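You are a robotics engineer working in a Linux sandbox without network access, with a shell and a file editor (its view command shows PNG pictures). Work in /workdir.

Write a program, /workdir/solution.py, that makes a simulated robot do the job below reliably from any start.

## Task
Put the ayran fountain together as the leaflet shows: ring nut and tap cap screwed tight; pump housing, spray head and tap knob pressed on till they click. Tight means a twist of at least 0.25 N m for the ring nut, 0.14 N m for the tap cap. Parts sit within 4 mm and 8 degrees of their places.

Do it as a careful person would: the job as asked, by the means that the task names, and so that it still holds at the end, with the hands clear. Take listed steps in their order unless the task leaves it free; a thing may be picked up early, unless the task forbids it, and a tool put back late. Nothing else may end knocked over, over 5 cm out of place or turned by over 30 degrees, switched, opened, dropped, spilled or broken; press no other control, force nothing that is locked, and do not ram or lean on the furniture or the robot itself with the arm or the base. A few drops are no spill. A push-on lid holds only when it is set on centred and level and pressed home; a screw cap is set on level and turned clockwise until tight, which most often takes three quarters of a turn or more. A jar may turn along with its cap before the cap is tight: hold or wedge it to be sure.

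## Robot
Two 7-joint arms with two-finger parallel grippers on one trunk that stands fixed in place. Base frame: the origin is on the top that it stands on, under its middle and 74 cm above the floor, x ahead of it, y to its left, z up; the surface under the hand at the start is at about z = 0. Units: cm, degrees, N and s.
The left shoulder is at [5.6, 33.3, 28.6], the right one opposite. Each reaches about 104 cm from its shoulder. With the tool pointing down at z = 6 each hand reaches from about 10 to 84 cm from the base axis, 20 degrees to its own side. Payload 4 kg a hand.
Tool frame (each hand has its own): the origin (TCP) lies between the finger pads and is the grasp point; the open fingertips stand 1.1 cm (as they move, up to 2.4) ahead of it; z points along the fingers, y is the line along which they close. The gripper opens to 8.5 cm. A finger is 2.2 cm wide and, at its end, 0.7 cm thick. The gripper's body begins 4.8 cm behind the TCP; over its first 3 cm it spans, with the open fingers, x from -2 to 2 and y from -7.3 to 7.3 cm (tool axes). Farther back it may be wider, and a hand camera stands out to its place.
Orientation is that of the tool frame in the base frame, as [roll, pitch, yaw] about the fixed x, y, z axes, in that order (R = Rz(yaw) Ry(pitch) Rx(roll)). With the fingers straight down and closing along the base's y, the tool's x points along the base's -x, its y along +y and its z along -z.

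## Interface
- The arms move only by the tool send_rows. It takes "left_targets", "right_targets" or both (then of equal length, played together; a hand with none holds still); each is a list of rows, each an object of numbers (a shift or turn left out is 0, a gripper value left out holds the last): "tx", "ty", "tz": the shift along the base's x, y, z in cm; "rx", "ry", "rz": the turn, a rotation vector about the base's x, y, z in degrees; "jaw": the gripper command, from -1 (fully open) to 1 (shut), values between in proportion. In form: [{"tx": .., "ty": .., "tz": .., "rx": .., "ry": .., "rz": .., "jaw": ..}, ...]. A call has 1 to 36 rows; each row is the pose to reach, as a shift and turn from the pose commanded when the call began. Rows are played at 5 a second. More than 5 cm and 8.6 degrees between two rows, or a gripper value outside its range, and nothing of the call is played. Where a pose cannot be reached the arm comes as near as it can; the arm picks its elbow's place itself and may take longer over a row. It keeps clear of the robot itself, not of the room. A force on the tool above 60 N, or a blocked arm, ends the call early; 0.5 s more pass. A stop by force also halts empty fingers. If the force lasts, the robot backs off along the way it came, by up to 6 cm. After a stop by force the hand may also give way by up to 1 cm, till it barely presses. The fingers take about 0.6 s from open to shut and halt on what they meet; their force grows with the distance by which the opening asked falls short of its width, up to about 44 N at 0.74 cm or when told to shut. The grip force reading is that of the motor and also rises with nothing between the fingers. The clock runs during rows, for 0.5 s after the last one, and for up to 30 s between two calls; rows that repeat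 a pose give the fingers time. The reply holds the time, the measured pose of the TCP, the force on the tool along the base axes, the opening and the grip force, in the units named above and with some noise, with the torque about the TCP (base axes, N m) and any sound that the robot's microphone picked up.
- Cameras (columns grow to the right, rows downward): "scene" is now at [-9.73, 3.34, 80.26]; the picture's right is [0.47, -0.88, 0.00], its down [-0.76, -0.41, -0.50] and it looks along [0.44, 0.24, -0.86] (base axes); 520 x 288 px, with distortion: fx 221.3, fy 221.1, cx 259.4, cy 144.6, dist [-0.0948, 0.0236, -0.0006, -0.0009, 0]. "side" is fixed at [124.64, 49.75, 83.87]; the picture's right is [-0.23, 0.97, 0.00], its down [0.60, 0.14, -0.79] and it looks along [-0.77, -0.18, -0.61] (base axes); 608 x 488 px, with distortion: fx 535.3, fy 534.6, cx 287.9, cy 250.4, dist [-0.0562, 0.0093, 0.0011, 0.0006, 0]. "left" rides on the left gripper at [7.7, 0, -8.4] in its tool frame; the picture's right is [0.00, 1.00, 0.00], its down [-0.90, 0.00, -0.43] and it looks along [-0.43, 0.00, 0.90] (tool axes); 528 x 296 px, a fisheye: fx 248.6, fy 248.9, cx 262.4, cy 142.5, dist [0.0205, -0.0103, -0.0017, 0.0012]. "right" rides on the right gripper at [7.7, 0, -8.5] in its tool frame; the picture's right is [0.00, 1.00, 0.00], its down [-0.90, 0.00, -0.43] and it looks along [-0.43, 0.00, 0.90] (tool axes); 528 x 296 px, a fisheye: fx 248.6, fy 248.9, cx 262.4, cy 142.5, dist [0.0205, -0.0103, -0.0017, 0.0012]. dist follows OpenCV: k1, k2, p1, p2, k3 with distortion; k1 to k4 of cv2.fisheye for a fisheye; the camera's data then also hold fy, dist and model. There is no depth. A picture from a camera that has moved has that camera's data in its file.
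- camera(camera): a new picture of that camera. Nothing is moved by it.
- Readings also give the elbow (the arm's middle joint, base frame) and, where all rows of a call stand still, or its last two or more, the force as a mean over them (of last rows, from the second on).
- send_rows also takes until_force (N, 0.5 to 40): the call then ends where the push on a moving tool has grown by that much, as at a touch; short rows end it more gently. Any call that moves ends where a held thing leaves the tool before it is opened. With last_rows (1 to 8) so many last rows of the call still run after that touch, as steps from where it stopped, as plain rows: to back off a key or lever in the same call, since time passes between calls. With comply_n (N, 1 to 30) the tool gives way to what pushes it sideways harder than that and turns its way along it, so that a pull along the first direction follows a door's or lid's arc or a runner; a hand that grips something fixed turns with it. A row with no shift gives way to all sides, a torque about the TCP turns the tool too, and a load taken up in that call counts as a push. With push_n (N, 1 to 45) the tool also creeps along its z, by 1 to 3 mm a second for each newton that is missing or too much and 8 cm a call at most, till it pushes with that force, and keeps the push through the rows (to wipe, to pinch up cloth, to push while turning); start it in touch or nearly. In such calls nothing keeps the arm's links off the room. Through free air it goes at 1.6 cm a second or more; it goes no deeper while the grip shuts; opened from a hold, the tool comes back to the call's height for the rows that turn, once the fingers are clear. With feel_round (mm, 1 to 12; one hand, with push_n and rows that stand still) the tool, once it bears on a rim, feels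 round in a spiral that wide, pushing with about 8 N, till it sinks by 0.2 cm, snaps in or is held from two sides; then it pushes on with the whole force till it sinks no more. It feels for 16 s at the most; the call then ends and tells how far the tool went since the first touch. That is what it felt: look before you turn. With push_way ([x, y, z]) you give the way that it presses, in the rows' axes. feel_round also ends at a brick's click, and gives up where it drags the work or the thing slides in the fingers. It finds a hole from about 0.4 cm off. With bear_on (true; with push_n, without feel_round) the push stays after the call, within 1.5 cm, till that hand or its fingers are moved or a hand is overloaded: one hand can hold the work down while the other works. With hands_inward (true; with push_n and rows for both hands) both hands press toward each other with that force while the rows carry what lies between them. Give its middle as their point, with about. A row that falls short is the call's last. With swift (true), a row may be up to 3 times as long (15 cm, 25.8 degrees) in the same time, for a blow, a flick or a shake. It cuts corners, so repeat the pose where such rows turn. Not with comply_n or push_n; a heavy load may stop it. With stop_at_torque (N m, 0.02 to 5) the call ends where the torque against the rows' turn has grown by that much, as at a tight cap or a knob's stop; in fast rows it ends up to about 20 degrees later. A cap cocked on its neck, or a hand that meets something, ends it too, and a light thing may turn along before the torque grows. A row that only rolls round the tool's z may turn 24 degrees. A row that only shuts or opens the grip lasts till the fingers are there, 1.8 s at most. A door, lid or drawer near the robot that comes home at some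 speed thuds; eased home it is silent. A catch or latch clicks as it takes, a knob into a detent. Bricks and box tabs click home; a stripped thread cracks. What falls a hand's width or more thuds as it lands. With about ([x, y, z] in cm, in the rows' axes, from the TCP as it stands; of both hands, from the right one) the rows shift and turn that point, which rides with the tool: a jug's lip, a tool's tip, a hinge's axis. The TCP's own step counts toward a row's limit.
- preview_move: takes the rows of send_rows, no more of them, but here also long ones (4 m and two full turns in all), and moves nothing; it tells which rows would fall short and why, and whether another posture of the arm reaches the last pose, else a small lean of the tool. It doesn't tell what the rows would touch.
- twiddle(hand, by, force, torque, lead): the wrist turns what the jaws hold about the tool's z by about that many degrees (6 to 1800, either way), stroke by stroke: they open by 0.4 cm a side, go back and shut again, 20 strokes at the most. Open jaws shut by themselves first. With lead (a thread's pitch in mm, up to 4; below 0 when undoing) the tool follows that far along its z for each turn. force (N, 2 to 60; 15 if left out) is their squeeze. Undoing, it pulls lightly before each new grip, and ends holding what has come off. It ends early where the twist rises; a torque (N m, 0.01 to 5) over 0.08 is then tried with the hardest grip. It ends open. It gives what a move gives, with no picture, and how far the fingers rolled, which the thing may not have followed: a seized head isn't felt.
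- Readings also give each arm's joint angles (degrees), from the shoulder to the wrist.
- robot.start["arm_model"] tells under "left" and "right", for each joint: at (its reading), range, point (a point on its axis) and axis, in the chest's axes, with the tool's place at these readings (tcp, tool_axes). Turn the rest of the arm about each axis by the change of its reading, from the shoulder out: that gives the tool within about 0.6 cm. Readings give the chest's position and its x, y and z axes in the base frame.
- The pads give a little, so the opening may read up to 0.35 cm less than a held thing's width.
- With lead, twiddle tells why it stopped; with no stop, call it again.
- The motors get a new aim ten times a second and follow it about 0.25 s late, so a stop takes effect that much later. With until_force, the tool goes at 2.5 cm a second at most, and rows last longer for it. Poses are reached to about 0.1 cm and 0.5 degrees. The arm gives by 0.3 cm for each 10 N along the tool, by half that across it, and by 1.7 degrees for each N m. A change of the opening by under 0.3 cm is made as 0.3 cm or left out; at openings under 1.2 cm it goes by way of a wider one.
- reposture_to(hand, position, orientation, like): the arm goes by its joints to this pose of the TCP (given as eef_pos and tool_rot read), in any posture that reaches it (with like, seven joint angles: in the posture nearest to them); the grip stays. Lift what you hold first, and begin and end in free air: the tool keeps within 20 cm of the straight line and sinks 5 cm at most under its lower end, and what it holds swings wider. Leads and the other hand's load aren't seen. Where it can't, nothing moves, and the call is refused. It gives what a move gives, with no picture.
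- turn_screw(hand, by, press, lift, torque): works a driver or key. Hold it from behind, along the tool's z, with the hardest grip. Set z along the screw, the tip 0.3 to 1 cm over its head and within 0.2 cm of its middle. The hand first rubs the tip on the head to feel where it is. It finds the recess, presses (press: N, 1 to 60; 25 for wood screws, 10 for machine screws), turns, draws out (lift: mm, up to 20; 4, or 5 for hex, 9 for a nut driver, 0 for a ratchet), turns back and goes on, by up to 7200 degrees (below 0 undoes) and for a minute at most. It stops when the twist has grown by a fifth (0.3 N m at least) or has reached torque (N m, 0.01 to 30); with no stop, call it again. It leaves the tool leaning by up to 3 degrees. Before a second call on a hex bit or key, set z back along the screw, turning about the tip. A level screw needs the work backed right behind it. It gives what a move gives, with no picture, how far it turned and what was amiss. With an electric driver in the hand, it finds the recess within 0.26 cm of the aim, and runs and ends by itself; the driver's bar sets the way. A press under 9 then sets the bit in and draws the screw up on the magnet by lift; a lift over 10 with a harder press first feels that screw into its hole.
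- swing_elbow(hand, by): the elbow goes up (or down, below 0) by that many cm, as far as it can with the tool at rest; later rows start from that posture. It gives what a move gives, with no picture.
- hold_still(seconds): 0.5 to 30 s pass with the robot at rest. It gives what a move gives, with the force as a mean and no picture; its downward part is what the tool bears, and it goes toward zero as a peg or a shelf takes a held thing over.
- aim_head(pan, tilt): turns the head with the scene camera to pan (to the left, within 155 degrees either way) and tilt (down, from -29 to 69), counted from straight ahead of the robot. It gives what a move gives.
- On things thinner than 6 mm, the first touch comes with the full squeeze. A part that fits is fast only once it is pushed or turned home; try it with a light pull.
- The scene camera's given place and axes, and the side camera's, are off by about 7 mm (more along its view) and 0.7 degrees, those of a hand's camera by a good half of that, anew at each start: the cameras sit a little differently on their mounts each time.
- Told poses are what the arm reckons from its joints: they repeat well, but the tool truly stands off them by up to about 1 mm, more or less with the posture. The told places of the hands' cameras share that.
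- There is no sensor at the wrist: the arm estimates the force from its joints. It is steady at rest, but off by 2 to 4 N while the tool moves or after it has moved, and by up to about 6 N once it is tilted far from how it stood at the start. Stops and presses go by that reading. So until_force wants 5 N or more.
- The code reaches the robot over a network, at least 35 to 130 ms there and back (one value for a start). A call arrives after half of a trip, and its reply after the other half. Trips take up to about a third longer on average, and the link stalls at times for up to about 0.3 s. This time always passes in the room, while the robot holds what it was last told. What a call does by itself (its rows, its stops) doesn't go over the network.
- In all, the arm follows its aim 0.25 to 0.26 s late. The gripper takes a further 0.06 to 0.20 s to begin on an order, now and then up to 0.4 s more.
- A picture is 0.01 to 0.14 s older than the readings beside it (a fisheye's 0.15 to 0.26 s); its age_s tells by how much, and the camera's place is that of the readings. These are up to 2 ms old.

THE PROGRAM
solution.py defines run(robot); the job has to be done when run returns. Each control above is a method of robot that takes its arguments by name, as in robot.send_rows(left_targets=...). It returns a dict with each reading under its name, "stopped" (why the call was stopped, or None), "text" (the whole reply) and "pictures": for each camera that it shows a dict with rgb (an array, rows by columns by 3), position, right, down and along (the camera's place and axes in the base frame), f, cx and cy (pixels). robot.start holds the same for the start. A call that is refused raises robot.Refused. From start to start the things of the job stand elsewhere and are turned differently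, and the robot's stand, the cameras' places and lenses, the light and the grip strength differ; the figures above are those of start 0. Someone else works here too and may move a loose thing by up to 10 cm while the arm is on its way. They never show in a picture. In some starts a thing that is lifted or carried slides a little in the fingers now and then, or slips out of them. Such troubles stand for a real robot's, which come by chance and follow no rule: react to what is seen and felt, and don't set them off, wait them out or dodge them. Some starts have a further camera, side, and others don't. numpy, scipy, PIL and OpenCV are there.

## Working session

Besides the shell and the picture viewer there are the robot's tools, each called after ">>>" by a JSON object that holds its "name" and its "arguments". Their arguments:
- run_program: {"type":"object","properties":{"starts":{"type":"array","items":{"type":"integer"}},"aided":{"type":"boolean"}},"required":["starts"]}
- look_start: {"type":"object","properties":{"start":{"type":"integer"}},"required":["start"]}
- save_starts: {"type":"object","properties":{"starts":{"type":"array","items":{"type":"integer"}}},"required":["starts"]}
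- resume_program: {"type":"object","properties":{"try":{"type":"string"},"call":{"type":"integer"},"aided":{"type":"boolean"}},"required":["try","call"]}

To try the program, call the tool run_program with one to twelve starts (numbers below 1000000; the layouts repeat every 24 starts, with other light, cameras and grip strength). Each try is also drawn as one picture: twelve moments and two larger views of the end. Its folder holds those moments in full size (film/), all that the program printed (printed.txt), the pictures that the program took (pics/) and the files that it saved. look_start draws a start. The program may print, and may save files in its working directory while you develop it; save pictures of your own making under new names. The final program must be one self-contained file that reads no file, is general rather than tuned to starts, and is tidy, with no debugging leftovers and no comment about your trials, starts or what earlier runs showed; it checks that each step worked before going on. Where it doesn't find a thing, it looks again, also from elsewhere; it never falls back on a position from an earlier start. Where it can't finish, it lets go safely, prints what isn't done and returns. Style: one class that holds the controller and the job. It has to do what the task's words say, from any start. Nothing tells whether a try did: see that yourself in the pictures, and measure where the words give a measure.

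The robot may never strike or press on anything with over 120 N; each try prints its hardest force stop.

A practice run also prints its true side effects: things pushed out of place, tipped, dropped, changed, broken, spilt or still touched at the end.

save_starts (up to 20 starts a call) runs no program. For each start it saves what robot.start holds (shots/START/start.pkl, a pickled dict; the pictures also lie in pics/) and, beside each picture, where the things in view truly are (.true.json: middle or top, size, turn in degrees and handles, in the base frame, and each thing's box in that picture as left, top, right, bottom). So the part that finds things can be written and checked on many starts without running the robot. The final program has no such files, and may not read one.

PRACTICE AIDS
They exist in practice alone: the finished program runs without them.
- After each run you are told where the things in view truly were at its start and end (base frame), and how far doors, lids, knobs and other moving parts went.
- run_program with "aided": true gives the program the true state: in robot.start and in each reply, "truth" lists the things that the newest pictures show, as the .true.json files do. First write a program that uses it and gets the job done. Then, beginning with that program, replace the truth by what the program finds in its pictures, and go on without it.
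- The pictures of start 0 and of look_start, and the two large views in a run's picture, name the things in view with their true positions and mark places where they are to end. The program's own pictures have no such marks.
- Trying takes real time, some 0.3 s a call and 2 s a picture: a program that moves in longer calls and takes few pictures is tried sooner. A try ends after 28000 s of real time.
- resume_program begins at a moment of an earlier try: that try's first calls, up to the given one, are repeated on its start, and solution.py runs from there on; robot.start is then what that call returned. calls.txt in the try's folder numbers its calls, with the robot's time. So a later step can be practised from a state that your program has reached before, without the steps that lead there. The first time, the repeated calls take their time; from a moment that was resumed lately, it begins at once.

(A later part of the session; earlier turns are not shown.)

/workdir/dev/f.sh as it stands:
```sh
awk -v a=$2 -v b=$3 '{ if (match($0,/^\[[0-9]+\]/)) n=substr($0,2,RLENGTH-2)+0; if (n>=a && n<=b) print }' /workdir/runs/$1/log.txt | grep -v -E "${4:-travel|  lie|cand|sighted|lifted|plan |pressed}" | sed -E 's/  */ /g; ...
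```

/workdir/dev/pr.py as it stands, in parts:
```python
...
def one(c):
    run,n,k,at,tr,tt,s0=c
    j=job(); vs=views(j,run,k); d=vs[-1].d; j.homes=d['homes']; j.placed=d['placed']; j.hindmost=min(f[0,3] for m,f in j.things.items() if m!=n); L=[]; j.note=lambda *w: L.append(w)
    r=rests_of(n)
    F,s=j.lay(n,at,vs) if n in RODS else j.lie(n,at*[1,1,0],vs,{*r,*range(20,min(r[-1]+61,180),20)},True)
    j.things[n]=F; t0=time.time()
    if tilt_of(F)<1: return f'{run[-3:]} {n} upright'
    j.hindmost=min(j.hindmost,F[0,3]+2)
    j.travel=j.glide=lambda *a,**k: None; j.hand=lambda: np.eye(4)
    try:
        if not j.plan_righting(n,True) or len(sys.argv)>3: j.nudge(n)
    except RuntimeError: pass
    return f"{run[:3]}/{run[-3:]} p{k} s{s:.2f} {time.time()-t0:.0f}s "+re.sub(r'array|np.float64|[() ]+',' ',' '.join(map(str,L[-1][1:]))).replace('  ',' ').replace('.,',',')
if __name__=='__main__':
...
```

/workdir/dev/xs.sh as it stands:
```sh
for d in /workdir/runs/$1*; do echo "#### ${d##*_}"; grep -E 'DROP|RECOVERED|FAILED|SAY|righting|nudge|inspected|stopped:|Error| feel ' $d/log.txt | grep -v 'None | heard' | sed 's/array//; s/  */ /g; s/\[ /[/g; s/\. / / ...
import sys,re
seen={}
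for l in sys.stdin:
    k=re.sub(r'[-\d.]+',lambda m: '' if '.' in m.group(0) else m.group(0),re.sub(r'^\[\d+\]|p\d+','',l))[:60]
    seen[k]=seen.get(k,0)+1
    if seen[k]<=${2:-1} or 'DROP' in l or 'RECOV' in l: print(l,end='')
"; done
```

```bash
cd /workdir; dev/xs.sh 039 | sed 's/np.float64//g; s/array//g; s/(\[/[/g; s/\])/]/g' | grep -v "insp.* tilt 180 .*\] 9.$" | grep -v "twiddle stopped\|as much as was asked\|heard snap" | head -150
```

```text
#### start293
RECOVERED riser ([29.6, 44.1, 6 ], -10.0, 1)
DROP riser 14 ([18.3, 43.2, -1 ], 59.0, 94)
[282] insp riser p83 s0.69 tilt 94 at [18.21 43.17 0 ] true [18.3, 43.2, 1.2] 94
[282] righting riser 94 cost 8.2 least 8.2 (94, 1.5, -20, [0.], [21., 47., 3., -127., -20., 0.], [39., 49., 3., -270., -20., 0.])
[316] righting riser 94 cost 0.4 least 0.1 (0, 7.0, 5, [0.], [39., 57., 3., -89., -42., 0.], [51., 55., 8., -60., 52., -0.])
[327] send_rows stopped: stopped in row 4 (left hand): the held thing left the tool; the commanded pose is now the measured one | heard None
[327] SAY riser: it slipped out of the fingers
[385] insp riser p106 s0.74 tilt 0 at [50.58 56.53 0 ] true [50.6, 56.6, 5.3] 0
RECOVERED riser ([50.6, 56.6, 8 ], -96.0, 0)
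DROP riser 6 ([51.9, 54.7, 0 ], -114.0, 0)
RECOVERED riser ([51.9, 54.7, 8 ], -114.0, 0)
DROP riser 7 ([85.3, 65.8, -74.9], -163.0, 94)
[576] SAY riser: the riser is nowhere to be seen
[603] insp riser p177 s0.35 tilt 0 at [14.86 50.82 0 ] true [85.3, 65.8, -72.8] 94
FAILED fit riser ([85.3, 65.8, -74.9], -163.0, 94)
#### start294
[90] feel grid 3.401958648428677
[91] send_rows stopped: stopped in row 2 (left hand): it sank and bears again, or is held from two sides; the commanded pose is now the measured one |
RECOVERED riser ([6.9, 12.1, 8.2], -10.0, 0)
DROP riser 9 ([-1.6, 19.5, -0.9], 90.0, 94)
[317] insp riser p86 s0.60 tilt 94 at [-1.5 19.61 0 ] true [-1.6, 19.5, 1.2] 94
[317] righting riser 94 cost 13.5 least 13.3 (94, 7.0, -20, [5.3], [-2., 21., 3., -270., -20., -0.], [40., 38., 3., -270., -20., 0.])
[350] righting riser 94 cost 1.1 least 0.3 (0, 1.5, 5, [0.1], [39., 34., 3., -92., -42., 0.], [28., -24., 3., -330., 52., -0.])
[386] insp riser p101 s0.64 tilt 0 at [26.49 -24.23 0 ] true [26.4, -24.2, 5.3] 0
RECOVERED riser ([26.5, -24.2, 8 ], -161.0, 1)
DROP riser 6 ([29.6, -28.9, -0.9], -249.0, 94)
[418] righting riser 94 cost 6.6 least 6.4 (94, 8.2, 5, [0.], [31., -31., 3., -237., 5., 0.], [29., -23., 3., -150., 5., 0.])
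RECOVERED riser ([26.4, -24.2, 8 ], -251.0, 0)
DROP riser 6 ([26.1, -25 , 0 ], -251.0, 0)
[517] insp riser p136 s0.64 tilt 0 at [26.1 -25.01 -0 ] true [26.1, -25.0, 5.3] 0
RECOVERED head ([7.8, 44.7, 6.9], 27.0, 0)
[588] SAY head: the left hand did not get where it was sent
FAILED head ([-2.8, 38.2, -0.7], 29.0, 56)
[592] SAY the left hand did not get where it was sent
[641] insp head p167 s0.33 tilt 180 at [40.93 49.64 0 ] true [-2.8, 38.2, 1.8] 56
FAILED fit head ([-2.8, 38.2, -0.7], 29.0, 56)
[650] SAY piston: the left hand did not get where it was sent
FAILED piston ([7.3, 19.1, 0.5], -11.0, 0)
#### start295
[212] feel impeller 18.549950493455714
[213] send_rows stopped: stopped in row 2 (left hand): it sank and bears again, or is held from two sides; the commanded pose is now the measured one 
RECOVERED riser ([29.3, 44.2, 8.5], 25.0, 1)
DROP riser 13 ([21.1, 44.4, -0.7], 78.0, 94)
[294] insp riser p84 s0.63 tilt 94 at [20.98 44.35 0 ] true [21.1, 44.4, 1.2] 94
[294] righting riser 94 cost 11.4 least 11.3 (94, 5.8, -20, [3.5], [21., 44., 3., -101., -20., -0.], [38., 55., 3., -270., -20., 0.])
[324] righting riser 94 cost 0.6 least 0.2 (0, 5.8, 5, [0.], [38., 57., 3., -91., -42., 0.], [47., 61., 7., -240., 52., -0.])
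[367] insp riser p100 s0.70 tilt 0 at [47.47 59.35 0 ] true [47.5, 59.4, 5.3] 0
RECOVERED riser ([47.5, 59.4, 8 ], -231.0, 0)
DROP riser 5 ([41 , 65.6, -0.6], -225.0, 94)
[425] feel riser 2.738561830980374
RECOVERED riser ([47.3, 59.3, 8 ], -229.0, 0)
DROP riser 12 ([52.8, 50.5, -1 ], -244.0, 94)
[596] insp riser p150 s0.72 tilt 0 at [47.4 59.29 -0 ] true [47.4, 59.3, 5.3] 0
RECOVERED head ([30.1, 75.5, 8 ], -25.0, 0)
DROP head 7 ([28.9, 67.6, 0 ], -157.0, 180)
[682] insp head p175 s0.84 tilt 180 at [28.86 67.61 0 ] true [28.9, 67.6, 1.4] 180
[682] righting head 180 cost 6.8 least 6.3 (90, 1.5, 9, [0.], [29., 68., 3., -121., -36., 0.], [37., 71., 3., -240., 54., 0.])
[724] insp head p183 s0.78 tilt 90 at [37.27 69.79 0 ] true [37.3, 69.8, 2.0] 90
[724] righting head 90 cost 0.7 least 0.3 (0, 1.5, 5, [0.], [38., 69., 3., -242., -40., 0.], [39., 70., 2., -30., 50., -0.])
[765] insp head p191 s0.92 tilt 0 at [37.9 69.95 0 ] true [37.9, 70.0, 1.4] 0
RECOVERED piston ([26.8, 49.3, 8.5], 23.0, 0)
DROP piston 11 ([21 , 44.4, -0.2], -158.0, 90)
[832] insp piston p209 s0.48 tilt 66 at [24.31 45.95 0 ] true [21.0, 44.4, 0.7] 90
[839] insp piston p212 s0.81 tilt 90 at [20.89 44.31 0 ] true [21.0, 44.4, 0.7] 90
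[839] righting piston 90 cost 8.1 least 8.0 (90, 4.9, -20, [0.4], [21., 44., 3., -157., -20., -0.], [27., 62., 3., -240., -20., 0.])
[872] righting piston 90 cost 0.6 least 0.2 (0, 1.5, 5, [0.], [28., 60., 3., -61., -40., 0.], [40., 69., 3., -30., 50., -0.])
[914] insp piston p228 s0.90 tilt 0 at [38.02 70.1 -0 ] true [38.0, 70.1, 4.1] 0
RECOVERED piston ([38 , 70.1, 8 ], -198.0, 0)
DROP piston 8 ([37.5, 69.5, 0 ], -183.0, 0)
RECOVERED piston ([37.5, 69.6, 8 ], -183.0, 0)
DROP piston 10 ([34.2, 77.6, -0.3], -238.0, 90)
#### start296
RECOVERED riser ([23.2, 44.9, 8.2], -15.0, 0)
DROP riser 14 ([37 , 42 , -0.6], -7.0, 94)
[303] insp riser p84 s0.89 tilt 94 at [36.98 42.09 0 ] true [37.0, 42.0, 1.2] 94
[303] righting riser 94 cost 0.6 least 0.1 (0, 8.2, 5, [0.], [41., 42., 3., -187., -42., 0.], [48., 60., 9., -240., 52., -0.])
[346] insp riser p92 s0.71 tilt 0 at [48.97 58.59 0 ] true [49.0, 58.5, 5.3] 0
RECOVERED riser ([49 , 58.6, 8 ], -71.0, 0)
DROP riser 14 ([84.1, 73.8, -75 ], 44.0, 94)
[440] insp riser p123 s0.43 tilt 94 at [13 70.64 0 ] true [84.1, 73.8, -72.8] 94
[486] SAY riser: the riser is nowhere to be seen
FAILED riser ([84.1, 73.8, -75 ], 44.0, 94)
[761] insp riser p238 s0.00 tilt 130 at [18.66 32.49 0 ] true [84.1, 73.8, -72.8] 94
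[771] insp riser p241 s0.32 tilt 100 at [43.12 26.08 0 ] true [84.1, 73.8, -72.8] 94
[854] insp riser p271 s0.40 tilt 0 at [42.55 27.93 0 ] true [84.1, 73.8, -72.8] 94
FAILED fit riser ([84.1, 73.8, -75 ], 44.0, 94)
```

```bash
cd /workdir; dev/f.sh 039_start294 572 660 '  lie|cand|whiteness|found|sighted' | cut -c1-200 | head -70
```

```text
[577] gripped head p153 w 3.92  belief [-0.83 -0.02 -3.34] true [-0.95 -0.03 -3.23] tilt 0
[579] lifted head p154 w 3.92  belief [-0.83 -0.02 -3.34] true [-0.92 0.06 -3.24] tilt 0
RECOVERED head (([7.8, 44.7, 6.9]), 27.0, 0)
[587] travel left [6.1 41.8 30. -180. 0. 0. ] cost 111158 gap -4.0
[588] > left hand out of reach, approached as far as the arm can: row 6 (row 6: joint 6 at its end (1 is at the shoulder); short by 0.5 cm and 1.0 degrees)
[588] SAY head: the left hand did not get where it was sent
[590] > left hand out of reach, approached as far as the arm can: row 1 (row 1: joint 6 at its end (1 is at the shoulder); short by 0.7 cm and 0.0 degrees)
[590] SAY head: the left hand did not get where it was sent
FAILED head (([-2.8, 38.2, -0.7]), 29.0, 56)
[592] > left hand out of reach, approached as far as the arm can: row 1 (row 1: joint 6 at its end (1 is at the shoulder); short by 0.7 cm and 0.0 degrees)
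[592] SAY the left hand did not get where it was sent
[594] > left hand out of reach, approached as far as the arm can: row 1 (row 1: joint 6 at its end (1 is at the shoulder); short by 0.7 cm and 0.0 degrees)
[594] SAY the left hand did not get where it was sent
[594] ==== head t=1315.5
[594] travel left [26.4 2.8 36. -180. 0. 0. ] cost 177 gap 5.6
[598] travel left [35. 76. 36. -90. 0. 0.] cost 58 gap 6.0
[603] travel left [35. 48. 36. -90. 0. 0.] cost 19 gap 19.1
[605] travel left [35. 22. 36. -90. 0. 0.] cost 18 gap 16.2
[609] travel left [35. -10. 36. -90. 0. 0.] cost 22 gap 7.3
[613] travel left [35. -8. 36. -270. 0. 0.] cost 23 gap 10.4
[618] travel left [35. 18. 36. -270. 0. 0.] cost 18 gap 6.7
[620] travel left [35. 44. 36. -270. 0. 0.] cost 18 gap 15.5
[624] travel left [35. 62. 36. -270. 0. 0.] cost 13 gap 18.0
[628] travel left [40.9 49.6 10.7 -90. 0. 0. ] cost 29 gap 7.8
[633] travel left [40.9 49.6 10.7 -180. 0. 0. ] cost 12 gap 7.6
[637] travel left [40.9 49.6 10.7 -270. 0. 0. ] cost 12 gap 7.8
[641] inspected head p167 support 0.33 tilt 180 at [40.93 49.64 0. ] true [-2.8, 38.2, 1.8] 56
[641] travel left [3.7 49.6 26. -120. 0. 0. ] cost 34 gap 4.8
[646] travel left [-8.3 28.8 26. -300. 0. 0. ] cost 374 gap 2.6
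[648] > left hand out of reach, approached as far as the arm can: row 5 (row 5: the arm would meet the robot's body; short by 1.2 cm and 8.0 degrees)
[648] SAY head: the left hand did not get where it was sent
[648] ==== head t=1431.8
[648] travel left [26.4 2.8 36. -180. 0. 0. ] cost 52596 gap -3.2
[649] > left hand out of reach, approached as far as the arm can: row 2 (row 2: joint 6, 7 at its end (1 is at the shoulder); short by 2.0 cm and 0.0 degrees)
[649] SAY head: the left hand did not get where it was sent
FAILED fit head (([-2.8, 38.2, -0.7]), 29.0, 56)
[649] travel left [7.4 25.2 36. -270. 0. 0. ] cost 80 gap 0.4
[650] > left hand out of reach, approached as far as the arm can: row 1 (row 1: joint 6, 7 at its end (1 is at the shoulder); short by 3.9 cm and 2.0 degrees)
[650] SAY piston: the left hand did not get where it was sent
[650] travel left [7.4 25.2 36. -270. 0. 0. ] cost 80 gap 0.4
[651] > left hand out of reach, approached as far as the arm can: row 1 (row 1: joint 6, 7 at its end (1 is at the shoulder); short by 3.8 cm and 2.0 degrees)
[651] SAY piston: the left hand did not get where it was sent
FAILED piston (([7.3, 19.1, 0.5]), -11.0, 0)
END 1438.5 651
```

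```bash
cd /workdir && cp -r src tmp/src_v7 && wc -l src/* && cat src/a_head* src/b_class*
```

```text
  378 src/a_head.py
   19 src/b_class.py
  137 src/c_vision.py
  216 src/d_find.py
  111 src/e_motion.py
  540 src/f_job.py
    4 src/g_run.py
 1405 total
"""Puts the ayran fountain together, guided by the camera on the left hand.

Lengths are in cm, angles in degrees. A pose is a 4 x 4 matrix. A thing's own frame has its origin
in the middle of its foot, z up and x the way it faces. A hand's frame has its origin at the TCP,
z up along the arm and its camera towards -x. A stance is a pose as [x, y, z, yaw, pitch, roll].
"""
from collections import namedtuple
from functools import cache
from itertools import chain, islice, product
from types import SimpleNamespace

import cv2
import numpy as np
from scipy.optimize import least_squares
from scipy.spatial.transform import Rotation

UP = np.array([0.0, 0.0, 1.0])
SIDES = {'left': 1, 'right': -1}
SHOULDER, UPPER_ARM, FOREARM, WRIST = np.array([6.0, 33.0, 28.6]), 42.1, 31.4, 30.95
WIDE, FINGER = 8.5, 2.2
PARKED = (48, -30, 44), -120  # where the right hand waits
CLEAR = 15.0  # the height at which the hands cross the table, in case something has been moved
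ATTEMPTS = 8

# Shapes are made of upright solids. "edges" names the lines that a picture shows of a solid:
# t and b the edges of its top and bottom, r its rims and s its sides where they are part of the
# shape's contour; with f they count only from afar.
Solid = namedtuple('Solid', 'z0 z1 r0 r1 wall x y half_x half_y edges')


def drum(z0, z1, r0, r1=None, wall=0.0, at=(0.0, 0.0), edges='trs'):
    return Solid(z0, z1, r0, r0 if r1 is None else r1, wall, *at, 0.0, 0.0, edges)


def box(z0, z1, size, wall=0.0, at=(0.0, 0.0), edges='t'):
    return Solid(z0, z1, 0.0, 0.0, wall, *at, size[0] / 2, size[1] / 2, edges)


TAP = TRAY_SEAT = 14.8
SHAPES = {
    'fountain': [box(0, 1.2, (28, 19), at=(4.5, 0)), box(1.2, 2.0, (6.6, 10), wall=0.4, at=(TRAY_SEAT, 0), edges=''),
                 box(11.5, 13, (3.8, 3), at=(10.5, 0), edges=''), box(13, 16.55, (1.3, 3), at=(11.75, 0), edges=''),
                 drum(1.2, 13.2, 8.9, edges=''), drum(13.2, 13.6, 7.36, edges='t'), drum(13.2, 14.25, 8.57, wall=1.21, edges='t'),
                 drum(13.5, 16.6, 2.3, edges=''), drum(16.6, 16.85, 2.3, 2.1, edges='t'), drum(16.85, 18.7, 0.3, edges='')],
    'block': [*[drum(2.6, 2.7, 0.95, at=(0, y), edges='t') for y in (-2.8, 2.8)], box(0, 2.7, (5, 11))],
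    'tray': [box(0, 0.3, (5.6, 9), edges='b'), box(0, 2.2, (5.6, 9), wall=0.3)],
    'grid': [box(0, 0.4, (4.5, 7.3), edges='tf'), box(0, 0.4, (4.5, 8.1), edges='b'),
             *[box(0, 2, (4.5, 0.4), at=(0, y), edges='ts') for y in (-3.85, 3.85)]],
    'gasket': [drum(0, 0.75, 2.88, wall=0.43)],
    'basin': [drum(0, 0.15, 7.5, wall=5.05, edges='t'), box(0.5, 2, (5.5, 1.4), at=(11, 0), edges=''),
              *[box(4.6, 5.6, (3.9, 2.6), at=(0, y)) for y in (-11.5, 11.5)],
              drum(0, 5.7, 1.2, wall=0.47, at=(TAP, 0)), drum(0, 6, 7.7, 10.65, wall=0.38, edges='t')],
    'nut': [drum(0, 1.45, 2.9, wall=0.51)],
    'impeller': [drum(0, 0.3, 1.9, edges='tbrs'), drum(0.3, 1.65, 0.72, wall=0.42, edges='t')],
    'housing': [drum(0, 3.0, 2.7, wall=0.45, edges='brs'), drum(2.6, 3.0, 2.7, edges='t'), drum(3.0, 5.25, 1.25, wall=0.42)],
    'riser': [drum(3.6, 4.0, 1.3), drum(0, 10.5, 0.8, wall=0.2)],
    'dish': [drum(0, 0.3, 3.3, edges='t'), drum(0, 1.4, 3.4, 4.58, wall=0.3), drum(0.3, 3.35, 1.3, wall=0.48)],
    'head': [drum(0, 1.2, 1.2, wall=0.37, edges='brs'), drum(1.2, 1.95, 2.0, edges='tbrs'), drum(1.95, 2.7, 2.0, 0.8, edges='rs')],
    'piston': [drum(0, 3.2, 0.7), drum(3.2, 8.2, 0.4)],
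    'cap': [drum(0, 1.55, 1.59, wall=0.33, edges='brs'), drum(1.25, 1.55, 1.59, wall=1.13, edges='tb')],
    'knob': [drum(0, 1.8, 1.15, 1.2, wall=0.68, edges='brs'), drum(1.8, 2.1, 1.2, 1.0, edges='rs'), drum(2.1, 2.4, 1.0, 0.6, edges='rs')],
}
ROBOT = [drum(0, 12, 5), drum(12, 80, 2.5), *[drum(*size, at=(6, y)) for size in ((0, 22, 5.2), (22, 36, 7)) for y in (-33, 33)]]
LEAFLET = [Solid(0, 27, 10, 0, 0, -45, 65, 30, 25, '')]  # the room kept free for it behind the hindmost part
# After how many degrees a thing looks the same again, and the step in which its turn is searched for.
TURNS = {'fountain': (360, 3), 'basin': (360, 4), 'block': (180, 6), 'tray': (180, 6), 'grid': (180, 6)}

# A thing seen from above: a ring of its colour at a height, from "hole" to "inner", and none of it beyond "outer".
Blot = namedtuple('Blot', 'colour height hole inner outer')
BLOTS = {
    'fountain': Blot('dark', 14.2, 7.4, 8.5, 9.0), 'basin': Blot('copper', 4.0, 0, 9.0, 11.5),
    'block': Blot('wood', 2.0, 0, 2.6, 6.2), 'tray': Blot('blue', 1.2, 0, 2.8, 5.3),
    'dish': Blot('copper', 1.0, 0, 4.0, 5.0), 'gasket': Blot('red', 0.4, 2.3, 3.0, 3.3),
    'impeller': Blot('blue', 0.5, 0, 1.7, 2.3), 'housing': Blot('white', 2.8, 0, 2.3, 3.6),
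    'cap': Blot('gold', 1.0, 0, 1.5, 2.0), 'head': Blot('gold', 1.7, 0, 1.8, 2.4),
    'nut': Blot('dark', 0.75, 2.2, 3.0, 3.4), 'knob': Blot('dark', 1.2, 0, 1.1, 1.7),
    'grid': Blot('striped', 0.4, 0, 2.2, 4.9), 'riser': Blot('shiny', 1.2, 0, 1.5, 5.5), 'piston': Blot('white', 0.7, 0, 1.2, 4.4),
}
HUES = {'red': (4, 14), 'copper': (45, 8), 'wood': (62, 6), 'gold': (84, 12), 'blue': (225, 20)}

# How a part is taken: the fingertips' height over its foot, how far off its middle they pinch a wall,
# the opening beforehand, the width then held, and how far the hand may lean.
Grip = namedtuple('Grip', 'height aside opening width lean')
GRIPS = {
    'tray': Grip(1.5, 4.35, 1.8, 0.3, 25), 'grid': Grip(0.9, 3.87, 1.8, 0.4, 25), 'gasket': Grip(0.2, 2.54, 2.0, 0.65, 0),
    'basin': Grip(3.4, 11.9, 6.0, 4.0, 0), 'nut': Grip(0.35, 0, 7.2, 5.88, 16), 'impeller': Grip(0.12, 0, 5.2, 3.77, 24),
    'housing': Grip(3.2, 0, 4.2, 2.47, 25), 'riser': Grip(7.6, 0, 3.2, 1.61, 40), 'dish': Grip(1.3, 0, 4.0, 2.57, 30),
    'head': Grip(0.7, 0, 5.4, 4.0, 40), 'piston': Grip(6.0, 0, 2.4, 0.84, 40), 'cap': Grip(0.3, 0, 4.6, 3.19, 0),
    'knob': Grip(0.4, 0, 3.8, 2.4, 15),
}
# The leaflet's steps: what a part goes onto, and its foot's height where it meets that, where the hand
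# leaves it, and where it is home. Fingertips that far apart then feel for it at that height over its foot.
Step = namedtuple('Step', 'onto entry rest home apart felt')
STEPS = {
    'tray': Step('fountain', 2.0, 1.2, 1.2, None, None), 'grid': Step('tray', 3.4, 2.6, 2.6, None, None),
    'gasket': Step('fountain', 16.85, 16.65, 13.5, 5.0, 0.75), 'basin': Step('fountain', 18.7, 14.3, 14.3, None, None),
    'nut': Step('fountain', 16.85, 15.3, 14.7, 5.0, 1.5), 'impeller': Step('fountain', 18.7, 16.9, 16.9, 1.0, 1.65),
    'housing': Step('fountain', 18.7, 16.45, 16.3, 3.2, 3.0), 'riser': Step('housing', 21.55, 19.35, 19.35, 0.5, 10.5),
    'dish': Step('riser', 29.85, 23.35, 23.35, 2.0, 3.35), 'head': Step('riser', 29.85, 29.3, 28.6, 0.5, 2.7),
    'piston': Step('basin', 20.05, 19.7, 14.9, 0.0, 8.15), 'cap': Step('piston', 23.05, 19.4, 18.9, 1.6, 1.6),
    'knob': Step('piston', 23.05, 22.05, 21.9, 0.0, 2.35),
}
# A part that has fallen: the tilts at which it rests by itself, and where along it it is pinched, with its width there.
Fall = namedtuple('Fall', 'rests pinches')
FALLS = {
    'tray': Fall((0, 90, 180), {1.1: 5.6}), 'grid': Fall((0, 90, 180), {0.6: 4.55}), 'gasket': Fall((0,), {0.4: 0.65}),
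    'nut': Fall((0, 90, 180), {0.75: 5.88}), 'impeller': Fall((0, 103, 180), {0.4: 3.77}), 'dish': Fall((0,), {2.4: 2.57}),
    'housing': Fall((0, 90, 180), {1.5: 5.4, 4.4: 2.47}), 'head': Fall((0, 90, 180), {1.5: 4.0}),
    'riser': Fall((0, 94, 180), dict.fromkeys((1.5, 5.8, 7.0, 8.2, 9.4), 1.61)), 'cap': Fall((0, 90, 180), {0.8: 3.19}),
    'piston': Fall((0, 90), {1.5: 1.4, 4.9: 0.84, 6.0: 0.84, 7.2: 0.84}), 'knob': Fall((0, 90, 180), {1.0: 2.4}),
}
RODS = ('riser', 'piston')  # they come standing in the drying block
AHEAD = {'tray': TRAY_SEAT, 'piston': TAP}  # how far ahead of the middle of what it goes onto a part sits
GUIDED = ('basin', 'nut', 'impeller', 'riser', 'dish')  # nothing can stop them in the last cm before they rest
SCREWS = {'nut': (0.5, 30, 1.0), 'cap': (0.3, 25, 1.67)}  # twist in N m, squeeze in N, pitch in mm
CLICKS = ('housing', 'head', 'knob')
PUSHES, CLICK_PUSHES = (12, 14, 20, 30, 40), (25, 33, 40, 40)

# Rounds of [x, y, yaw] from which the left hand looks over the table.
SURVEYS = (((35, 76, -90), (35, 48, -90), (35, 22, -90), (35, -10, -90), (35, -8, -270), (35, 18, -270), (35, 44, -270), (35, 62, -270)),
           ((24, 78, -180), (42, 70, -180), (50, 45, -180), (30, 50, -180), (48, 15, -180), (24, 8, -180), (30, -14, -180)))
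CELL = 0.4
TABLE = np.stack(np.meshgrid(np.arange(-6, 66, CELL), np.arange(-46, 100, CELL), [0.0]), -1)[:, :, 0]


def heading(angle):
    angle = np.radians(angle)
    return np.stack([np.cos(angle), np.sin(angle), 0 * angle], -1)


def pose(position=(0, 0, 0), yaw=0.0, pitch=0.0, roll=0.0):
    """A pose, or a stack of them where any of the arguments is a list."""
    turns = np.stack(np.broadcast_arrays(yaw, pitch, roll), -1)
    result = np.tile(np.eye(4), np.broadcast_shapes(turns.shape[:-1], np.shape(position)[:-1]) + (1, 1))
    result[..., :3, :3] = Rotation.from_euler('ZYX', turns, degrees=True).as_matrix()
    result[..., :3, 3] = position
    return result


HOLES = pose([(0, 2.8, 0.5), (0, -2.8, 0.5)])  # where rods stand in the drying block


def angles(frame):
    return Rotation.from_matrix(frame[:3, :3]).as_euler('ZYX', degrees=True)


def into_base(frame, points):
    return np.asarray(points) @ frame[:3, :3].T + frame[:3, 3]


def into_frame(frame, points):
    return (np.asarray(points) - frame[:3, 3]) @ frame[:3, :3]


def spread_over(frames, points):
    """Points of a frame, in the base frame, for each of a stack of its poses."""
    return points @ frames[:, :3, :3].transpose(0, 2, 1) + frames[:, None, :3, 3]


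def tip_reach(width):
    """How far the fingertips stand ahead of the TCP at this opening."""
    return np.sqrt(5.75 ** 2 - (width / 2 - 0.565) ** 2) - 3.3


def hand_spheres(width):
    """Rows of [x, y, z, radius] that cover a hand at this opening."""
    tip, pad = -tip_reach(width), width / 2
    finger = [(x, pad + 0.35, tip + z, 0.38) for x in (-0.75, 0, 0.75) for z in (0.38, 1.0, 1.6, 2.2)]
    finger += [(x, pad + 0.9, tip + z, 0.45) for x in (-0.4, 0.4) for z in (1.1, 2.0)]
    finger += [(x, pad + y, tip + z, r) for x in (-0.6, 0.6) for y, z, r in ((0.6, 3.1, 0.65), (1.0, 4.0, 0.9))]
    finger += [(x, y, z, r) for x in (-0.7, 0.7)
               for y, z, r in ((pad + 1.9, tip + 5.3, 1.3), (pad / 2 + 3.6, tip / 2 + 6.4, 1.4), (5.4, 8.2, 1.5))]
    body = [(0, y, 7.2, 2.4) for y in (-2, 2)] + [(0, 0, 11.5, 4.2), (-8.3, 0, 9.7, 2), (-6, 0, 13, 2.5), (3.5, 0, 10.3, 2.4)]
    body += [(0, 0, z, 4.8) for z in (15, 19, 23, 27, 31)]
    return np.array(finger + [(x, -y, z, r) for x, y, z, r in finger] + body)


def gap(solids, points):
    """Distance from points, in a shape's own frame, to that shape; below 0 inside it."""
    nearest = np.full(points.shape[:-1], np.inf)
    for s in solids:
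        x, y, z = abs(points[..., 0] - s.x) - s.half_x, abs(points[..., 1] - s.y) - s.half_y, points[..., 2]
        side = np.hypot(np.maximum(x, 0), np.maximum(y, 0)) + np.minimum(np.maximum(x, y), 0)
        side -= np.interp(z, (s.z0, s.z1), (s.r0, s.r1))
        if s.wall:
            side = np.maximum(side, -side - s.wall)
        over = np.maximum(s.z0 - z, z - s.z1)
        nearest = np.minimum(nearest, np.hypot(np.maximum(side, 0), np.maximum(over, 0)) + np.minimum(np.maximum(side, over), 0))
    return nearest


def line(start, end, spacing):
    """Rows of [point, tangent] along a straight edge."""
    step = np.subtract(end, start)
    length = np.linalg.norm(step)
    count = max(int(length / spacing), 1)
    return np.c_[start + np.outer((np.arange(count) + 0.5) / count, step), np.tile(step / length, (count, 1))]


def corners(s, z, inset=0.0):
    return [s.x, s.y, z] + np.array([(1, 1, 0), (-1, 1, 0), (-1, -1, 0), (1, -1, 0)]) * [s.half_x - inset, s.half_y - inset, 0]


def rim(s, z, inset, spacing):
    """Rows of [point, tangent] round a solid at a height, that far inside its skin."""
    if s.half_x:
        ends = corners(s, z, inset)
        return np.vstack([line(ends[i - 1], ends[i], spacing) for i in range(4)])
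    radius = np.interp(z, (s.z0, s.z1), (s.r0, s.r1)) - inset
    turn = np.linspace(0, 360, int(np.clip(2 * np.pi * radius / spacing, 12, 96)), endpoint=False)
    return np.c_[[s.x, s.y, z] + radius * heading(turn), heading(turn + 90)]


def sides(s, eye):
    """The ends of the upright lines along which an eye may see a solid end."""
    if s.half_x:
        return zip(corners(s, s.z0), corners(s, s.z1))
    away = eye[:2] - (s.x, s.y)
    grazing = (s.r0 - (s.r0 - s.r1) / (s.z1 - s.z0) * (eye[2] - s.z0)) / (np.linalg.norm(away) + 1e-6)
    if abs(grazing) >= 1:
        return []
    outward = heading(np.degrees(np.arctan2(away[1], away[0]) + np.arccos(grazing) * np.array([-1, 1])))
    return zip([s.x, s.y, s.z0] + s.r0 * outward, [s.x, s.y, s.z1] + s.r1 * outward)


def outline(solids, eye, spacing):
    """Rows of [point, tangent] along the edges that an eye sees of a shape, in its own frame."""
    creases, contours = [np.empty((0, 6))], [np.empty((0, 6))]
    for s in solids:
        if 'f' in s.edges and spacing < 0.4:
            continue
        underside = 'b' in s.edges and eye[2] < s.z0
        for inset in {0.0, s.wall}:
            if 't' in s.edges:
                creases.append(rim(s, s.z1, inset, spacing))
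            if underside:
                creases.append(rim(s, s.z0, inset, spacing))
            if 'r' in s.edges:
                contours += [rim(s, z, inset, spacing) for z in [s.z0] * (not underside) + [s.z1] * ('t' not in s.edges)]
        if 's' in s.edges:
            contours += [line(foot, top, 1.5 * spacing) for foot, top in sides(s, eye)]
    creases, contours = np.vstack(creases), np.vstack(contours)
    contours = contours[unhidden(solids, contours[:, :3], 2 * contours[:, :3] - eye)]
    edges = np.vstack([creases, contours])
    return edges[unhidden(solids, edges[:, :3], eye)]


def unhidden(solids, points, eye, steps=np.linspace(0.25, 4.5, 36) ** 2):
    """Whether the sight from each point to the eye is free of a shape at these distances."""
    rays = eye - points
    rays = rays / np.linalg.norm(rays, axis=-1, keepdims=True)
    return gap(solids, points[:, None] + rays[:, None] * steps[:, None]).min(-1) > -0.012


@cache
def skin(name):
    """Points spread over a thing's outside."""
    return np.vstack([rim(s, z, 0, 2.5)[:, :3] for s in SHAPES[name] for z in np.linspace(s.z0, s.z1, 2 + int((s.z1 - s.z0) / 3))])


@cache
def resting(name, tilt):
    """The pose of a thing that lies at this tilt on the table, with its middle over the origin and its top towards x."""
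    frame = pose(pitch=tilt) @ pose(yaw=90)
    return pose((-middle_of(name, frame)[0], 0, -into_base(frame, skin(name))[:, 2].min())) @ frame


def rests_of(name):
    """The tilts at which a thing can rest on the table by itself."""
    return FALLS[name].rests if name in FALLS else (0,)


def tilt_of(frame):
    return np.degrees(np.arccos(np.clip(frame[2, 2], -1, 1)))


def top_of(name, frame):
    return into_base(frame, skin(name))[:, 2].max()


def apart(frame, other):
    return np.linalg.norm((frame - other)[:3, 3])


def middle_of(name, frame):
    return into_base(frame, top_of(name, np.eye(4)) / 2 * UP)


def alike(name, frame, other):
    """Whether two poses of a thing are much the same, apart from a turn about its own z."""
    return np.linalg.norm(middle_of(name, frame) - middle_of(name, other)) < 0.45 and frame[:3, 2] @ other[:3, 2] > np.cos(np.radians(6))


def tip_height(hands, opening, width):
    """How high the fingertips' lowest corner comes at poses of a hand that closes from an opening to a width."""
    ends = [(x, y, -tip_reach(width)) for x in (-FINGER / 2, FINGER / 2) for y in (-opening / 2 - 0.6, opening / 2 + 0.6)]
    return hands[..., 2, 3] + (hands[..., 2, :3] @ np.transpose(ends)).min(-1)


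def righting_holds(name, tilt, aim, leans=(-30, -20, -10, 0, 5, 9, 13, 20, 30)):
    """The grips, and a hand's poses in a fallen part's frame, with which it can be taken at one tilt and left at another."""
    rests, aside = (resting(name, tilt), resting(name, aim)), GRIPS[name].aside * (name not in TURNS)
    for (place, width), way, lean, offset in product(FALLS[name].pinches.items(), (1, -1), leans, {aside, -aside}):
        grip, pinch, reach = Grip(place, offset, width + 1.5, width, lean), (offset, 0, place), tip_reach(width)
        hand = pose(into_base(rests[0], pinch), 90 - 90 * way, lean + way * (tilt - aim) / 2)
        hold = np.linalg.inv(rests[0]) @ hand @ pose((reach - 0.9) * UP)
        for rest in rests:
            hold = pose(max(0.15 - tip_height(rest @ hold, grip.opening, width), 0) * rest[2, :3]) @ hold
        spheres = hand_spheres(grip.opening)
        if into_frame(hold, pinch)[2] > -reach and min(gap(SHAPES[name], into_base(hold, spheres[:, :3])) - spheres[:, 3]) > 0:
            yield grip, hold


def joints(hands, side):
    """The arm's joint angles, with the elbow up, at poses of its hand."""
    sign = SIDES[side]
    x, y, z = (hands[..., :3, 3] + WRIST * hands[..., :3, 2] - SHOULDER * [1, sign, 1]).T
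    bend = np.arccos(np.clip((x * x + y * y + z * z - UPPER_ARM ** 2 - FOREARM ** 2) / (2 * UPPER_ARM * FOREARM), -1, 1))
    lift = np.arctan2(np.hypot(x, y), z) - np.arctan2(FOREARM * np.sin(bend), UPPER_ARM + FOREARM * np.cos(bend))
    swing, lift, bend = np.degrees([np.arctan2(y, x), lift, bend])
    wrist = np.linalg.inv(pose(yaw=swing, pitch=lift + bend)) @ hands @ pose(pitch=180)
    roll, tilt, twist = Rotation.from_matrix(wrist[..., :3, :3]).as_euler('ZYZ', degrees=True).T
    return np.stack([-sign * swing, lift, 0 * lift, bend, sign * roll, tilt, sign * (twist % 360 - 180)], -1)


def strain(hands, side):
    """How far poses of a hand take its arm towards the joints' limits; 0 where it is at ease."""
    swing, lift, _, bend, roll, tilt, twist = joints(hands, side).T
    elbow = SHOULDER[0] + UPPER_ARM * np.sin(np.radians(lift)) * np.cos(np.radians(swing))
    beyond = np.array([25 - bend, bend - 136, abs(roll) - 100, 20 - tilt, tilt - 106, abs(twist) - 145, -4 - elbow])
    return (np.maximum(beyond / 6, 0) ** 2).sum(0)


def stance(hand, side, arm=None):
    """A hand's pose as a stance whose yaw tells how far the wrist is wound."""
    arm = joints(hand, side) if arm is None else arm
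    yaw, pitch, roll = angles(hand)
    wound = -SIDES[side] * (arm[0] + arm[6]) - 180
    return np.r_[hand[:3, 3], yaw + 360 * round((wound - yaw) / 360), pitch, roll]


def backed(place, distance):
    """A stance drawn back along its own z."""
    return place + np.r_[distance * pose((0, 0, 0), *place[3:])[:3, 2], 0, 0, 0]


def arc(start, end, bulge, side):
    """Stances along which the wrist swings round the shoulder, farther out by a share on the way."""
    shares = np.linspace(0, 1, 25)
    places = start + np.outer(shares, end - start)
    wrists = places[:, :3] + WRIST * pose((0, 0, 0), *places[:, 3:].T)[:, :3, 2] - SHOULDER * [1, SIDES[side], 1]
    straight = wrists[:, 0] + 1j * wrists[:, 1]
    detour = straight[0] * (straight[-1] / straight[0]) ** shares * (1 + bulge * np.sin(np.pi * shares)) - straight
    places[:, :2] += np.c_[detour.real, detour.imag]
    return places


def paced(legs, step):
    """Poses along legs of stances, no more than step cm and 8 degrees apart."""
    places = []
    for leg in map(np.array, legs):
        change = abs(np.diff(leg, axis=0))
        effort = np.maximum(np.linalg.norm(change[:, :3], axis=1) / step, np.hypot(change[:, 3] + change[:, 5], change[:, 4]) / 8)
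        effort = np.r_[0, np.cumsum(effort + 1e-9)]
        marks = np.linspace(0, effort[-1], 1 + int(np.ceil(effort[-1])))[1:]
        places.append(np.transpose([np.interp(marks, effort, column) for column in leg.T]))
    places = np.vstack(places)
    return pose(places[:, :3], *places[:, 3:].T)


def sample(image, pixels):
    pixels = pixels.astype(np.float32)
    return cv2.remap(image, pixels[..., 0], pixels[..., 1], cv2.INTER_LINEAR)


def ramp(value, zero, one):
    return np.clip((value - zero) / (one - zero), 0, 1)



class FountainJob:
    """The controller and the job. A step that fails raises a RuntimeError that says what went wrong."""

    def __init__(self, robot):
        self.robot = robot
        self.now = robot.start    # the latest readings
        self.heard = ''           # the sounds since the last part was taken
        self.mount = np.eye(4)    # how the left camera sits off its told place
        self.table = np.zeros(3)  # the table's colour, as in a view's light
        self.things = {}          # name: pose, of all that is not in the hand
        self.homes = []           # the points of the table at which things stood at the start
        self.hindmost = 0.0       # the x of the hindmost of those, or of a part that has strayed behind them
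        self.placed = []          # the parts that are on the fountain
        self.held = None          # the gripped part: name, grip, the pose it came from, the hands' poses there, its pose in the left hand
        self.dice = np.random.default_rng(0)  # varies the choice among equally good grips on a fallen part
        self.unsure = False       # whether something has gone wrong since things were last seen
```

```bash
cd /workdir && cat src/e_motion*
```

```text
    # ------------------------------------------------------------------ moving

    def call(self, control, **arguments):
        reply = getattr(self.robot, control)(**arguments)
        self.now = {**self.now, **reply}
        self.heard += str(reply.get('heard', ''))
        if 'left the tool' in (reply['stopped'] or ''):
            raise RuntimeError('it slipped out of the fingers')
        return reply

    def hand(self, side='left'):
        return pose(self.now[f'{side}_eef_pos'], *self.now[f'{side}_tool_rot'][::-1]) @ pose(pitch=180)

    def here(self, side='left'):
        return stance(self.hand(side), side, self.now[f'{side}_joint angles'])

    def look(self):
        picture = self.call('camera', camera='left')['pictures']['left']
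        return self.view_of(picture, self.hand(), self.now['left_width'])

    @staticmethod
    def rows(start, frames, width=None):
        turns = Rotation.from_matrix(frames[:, :3, :3] @ start[:3, :3].T).as_rotvec(degrees=True)
        jaw = {} if width is None else {'jaw': 1 - 2 * width / WIDE}
        return [dict(zip(('tx', 'ty', 'tz', 'rx', 'ry', 'rz'), row), **jaw)
                for row in np.c_[frames[:, :3, 3] - start[:3, 3], turns].tolist()]

    def follow(self, frames, side='left', width=None, touch=None):
        """Takes a hand through poses. With touch (N) it stops at that push and returns True."""
        options, size = ({'until_force': touch}, 36) if touch else ({}, 20)
        frames = frames if touch else np.concatenate([frames, frames[[-1, -1]]])
        for piece in np.array_split(frames, -(-len(frames) // size)):
            stopped = self.call('send_rows', **{f'{side}_targets': self.rows(self.hand(side), piece, width)}, **options)['stopped']
            if stopped and touch:
                return True
            if stopped or apart(self.hand(side), piece[-1]) > 1.5:
                raise RuntimeError(f'the {side} hand did not get where it was sent')
        return False

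    def glide(self, goal, step=2.0, side='left', **options):
        """Moves a hand in a straight line, by step cm a row."""
        return self.follow(paced([[self.here(side), stance(goal, side)]], step), side, **options)

    def set_jaws(self, width, sides=('left',), by_way_of=()):
        rows = [{'jaw': float(np.clip(1 - 2 * opening / WIDE, -1, 1))} for opening in (*by_way_of, *[width] * 4)]
        self.call('send_rows', **{f'{side}_targets': rows for side in sides})

    def gaps(self, hands, spheres, skip=()):
        """For each pose of a hand, the distance from each of its spheres to what stands around."""
        points = spread_over(hands, spheres[:, :3])
        table = np.where(spheres[:, 3] > 0.5, points[..., 2], np.inf)  # fingertips and loads may come down to it
        return np.min([self.room(points, skip), gap(LEAFLET, points - [self.hindmost, 0, 0]), table], 0) - spheres[:, 3]

    @staticmethod
    def bulk(width, name=None, grasp=None):
        """The spheres that cover a hand and the part that it holds."""
        load = into_base(grasp, skin(name)) if name else np.empty((0, 3))
        return np.vstack([hand_spheres(width), np.c_[load, np.zeros(len(load))]])

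    def awkwardness(self, hands, spheres, side='left', skip=(), backs=(0, 3, 7, 12)):
        """How hard each pose is to come to along the hand's z, for what stands around and for the joints."""
        crowding = [np.exp(-self.gaps(hands @ pose(back * UP), spheres, skip) / 0.35).sum(1) for back in backs]
        return np.sum(crowding, 0) + strain(hands, side) + strain(hands @ pose(backs[-1] * UP), side) + (joints(hands, side)[:, 6] / 400) ** 2

    def travel(self, goal, side='left', width=None):
        """Takes a hand to a pose by the shortest way that keeps well clear of everything."""
        start, end = self.here(side), stance(goal, side)
        spheres = self.bulk(max(width or 0, self.now[f'{side}_width']), *(self.held.name, self.held.grasp) if self.held else ())
        far, ways = np.linalg.norm((end - start)[:2]) > 6, []
        for leave, arrive, bulge in product((0, 4, 9, 15, 22, 30), (0, 4, 9, 15, 22, 30), (0, 0.35)):
            middle = arc(backed(start, leave), backed(end, arrive), bulge, side)
            legs = [[start, middle[0]]] * (leave > 0) + [middle] + [[middle[-1], end]] * (arrive > 0)
            lows = [into_base(pose(place[:3], *place[3:]), spheres[:, :3])[:, 2].min() for place in middle[[0, -1]]]
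            hands = paced(legs, 1.5)
            ways.append((len(hands) + 3 * far * np.maximum(CLEAR - np.array(lows), 0).sum(), hands, legs))
        best, best_cost = None, np.inf
        for cost, hands, legs in sorted(ways, key=lambda way: way[0]):
            if cost >= best_cost:
                break
            cost += (100 * np.exp(-self.gaps(hands, spheres).min(1) / 0.6) + 5 * strain(hands, side)).sum()
            if cost < best_cost:
                best, best_cost = legs, cost
        self.note('travel', side, end.round(1), 'cost', round(best_cost), 'gap', self.gaps(paced(best, 1.5), spheres).min().round(1))
        tight = self.gaps(paced(best, 1.5), spheres).min() < 0
        if self.follow(paced(best, 3.0 if self.held else 4.5), side, width, touch=15 if tight else None):
            raise RuntimeError(f'the {side} hand met something on its way')
        if abs(self.now[f'{side}_joint angles'][2]) > 20 and self.gaps(goal[None], spheres).min() > 3:
            self.raise_elbow(goal, side)

    def raise_elbow(self, goal, side):
        """Brings the elbow, which drifts aside on long ways, back up."""
        try:
            self.call('reposture_to', hand=side, position=goal[:3, 3].tolist(), like=joints(goal, side).tolist(),
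                      orientation=angles(goal @ pose(pitch=180))[::-1].tolist())
        except self.robot.Refused:
            return
        self.glide(goal, side=side)

    def look_from(self, goal, width=None):
        self.travel(goal, width=width)
        return self.look()

    def tour(self, hands):
        """The views from those of these poses that the left hand can take with ease."""
        easy = self.awkwardness(np.array(hands), hand_spheres(WIDE), backs=(0,)) < 2
        return [self.look_from(hand, WIDE) for hand in np.array(hands)[easy]]

    def overlook(self, points):
        """The views from high over the table at these rows of [x, y, yaw]."""
        return self.tour([pose((x, y, 36), yaw) for x, y, yaw in points])
```

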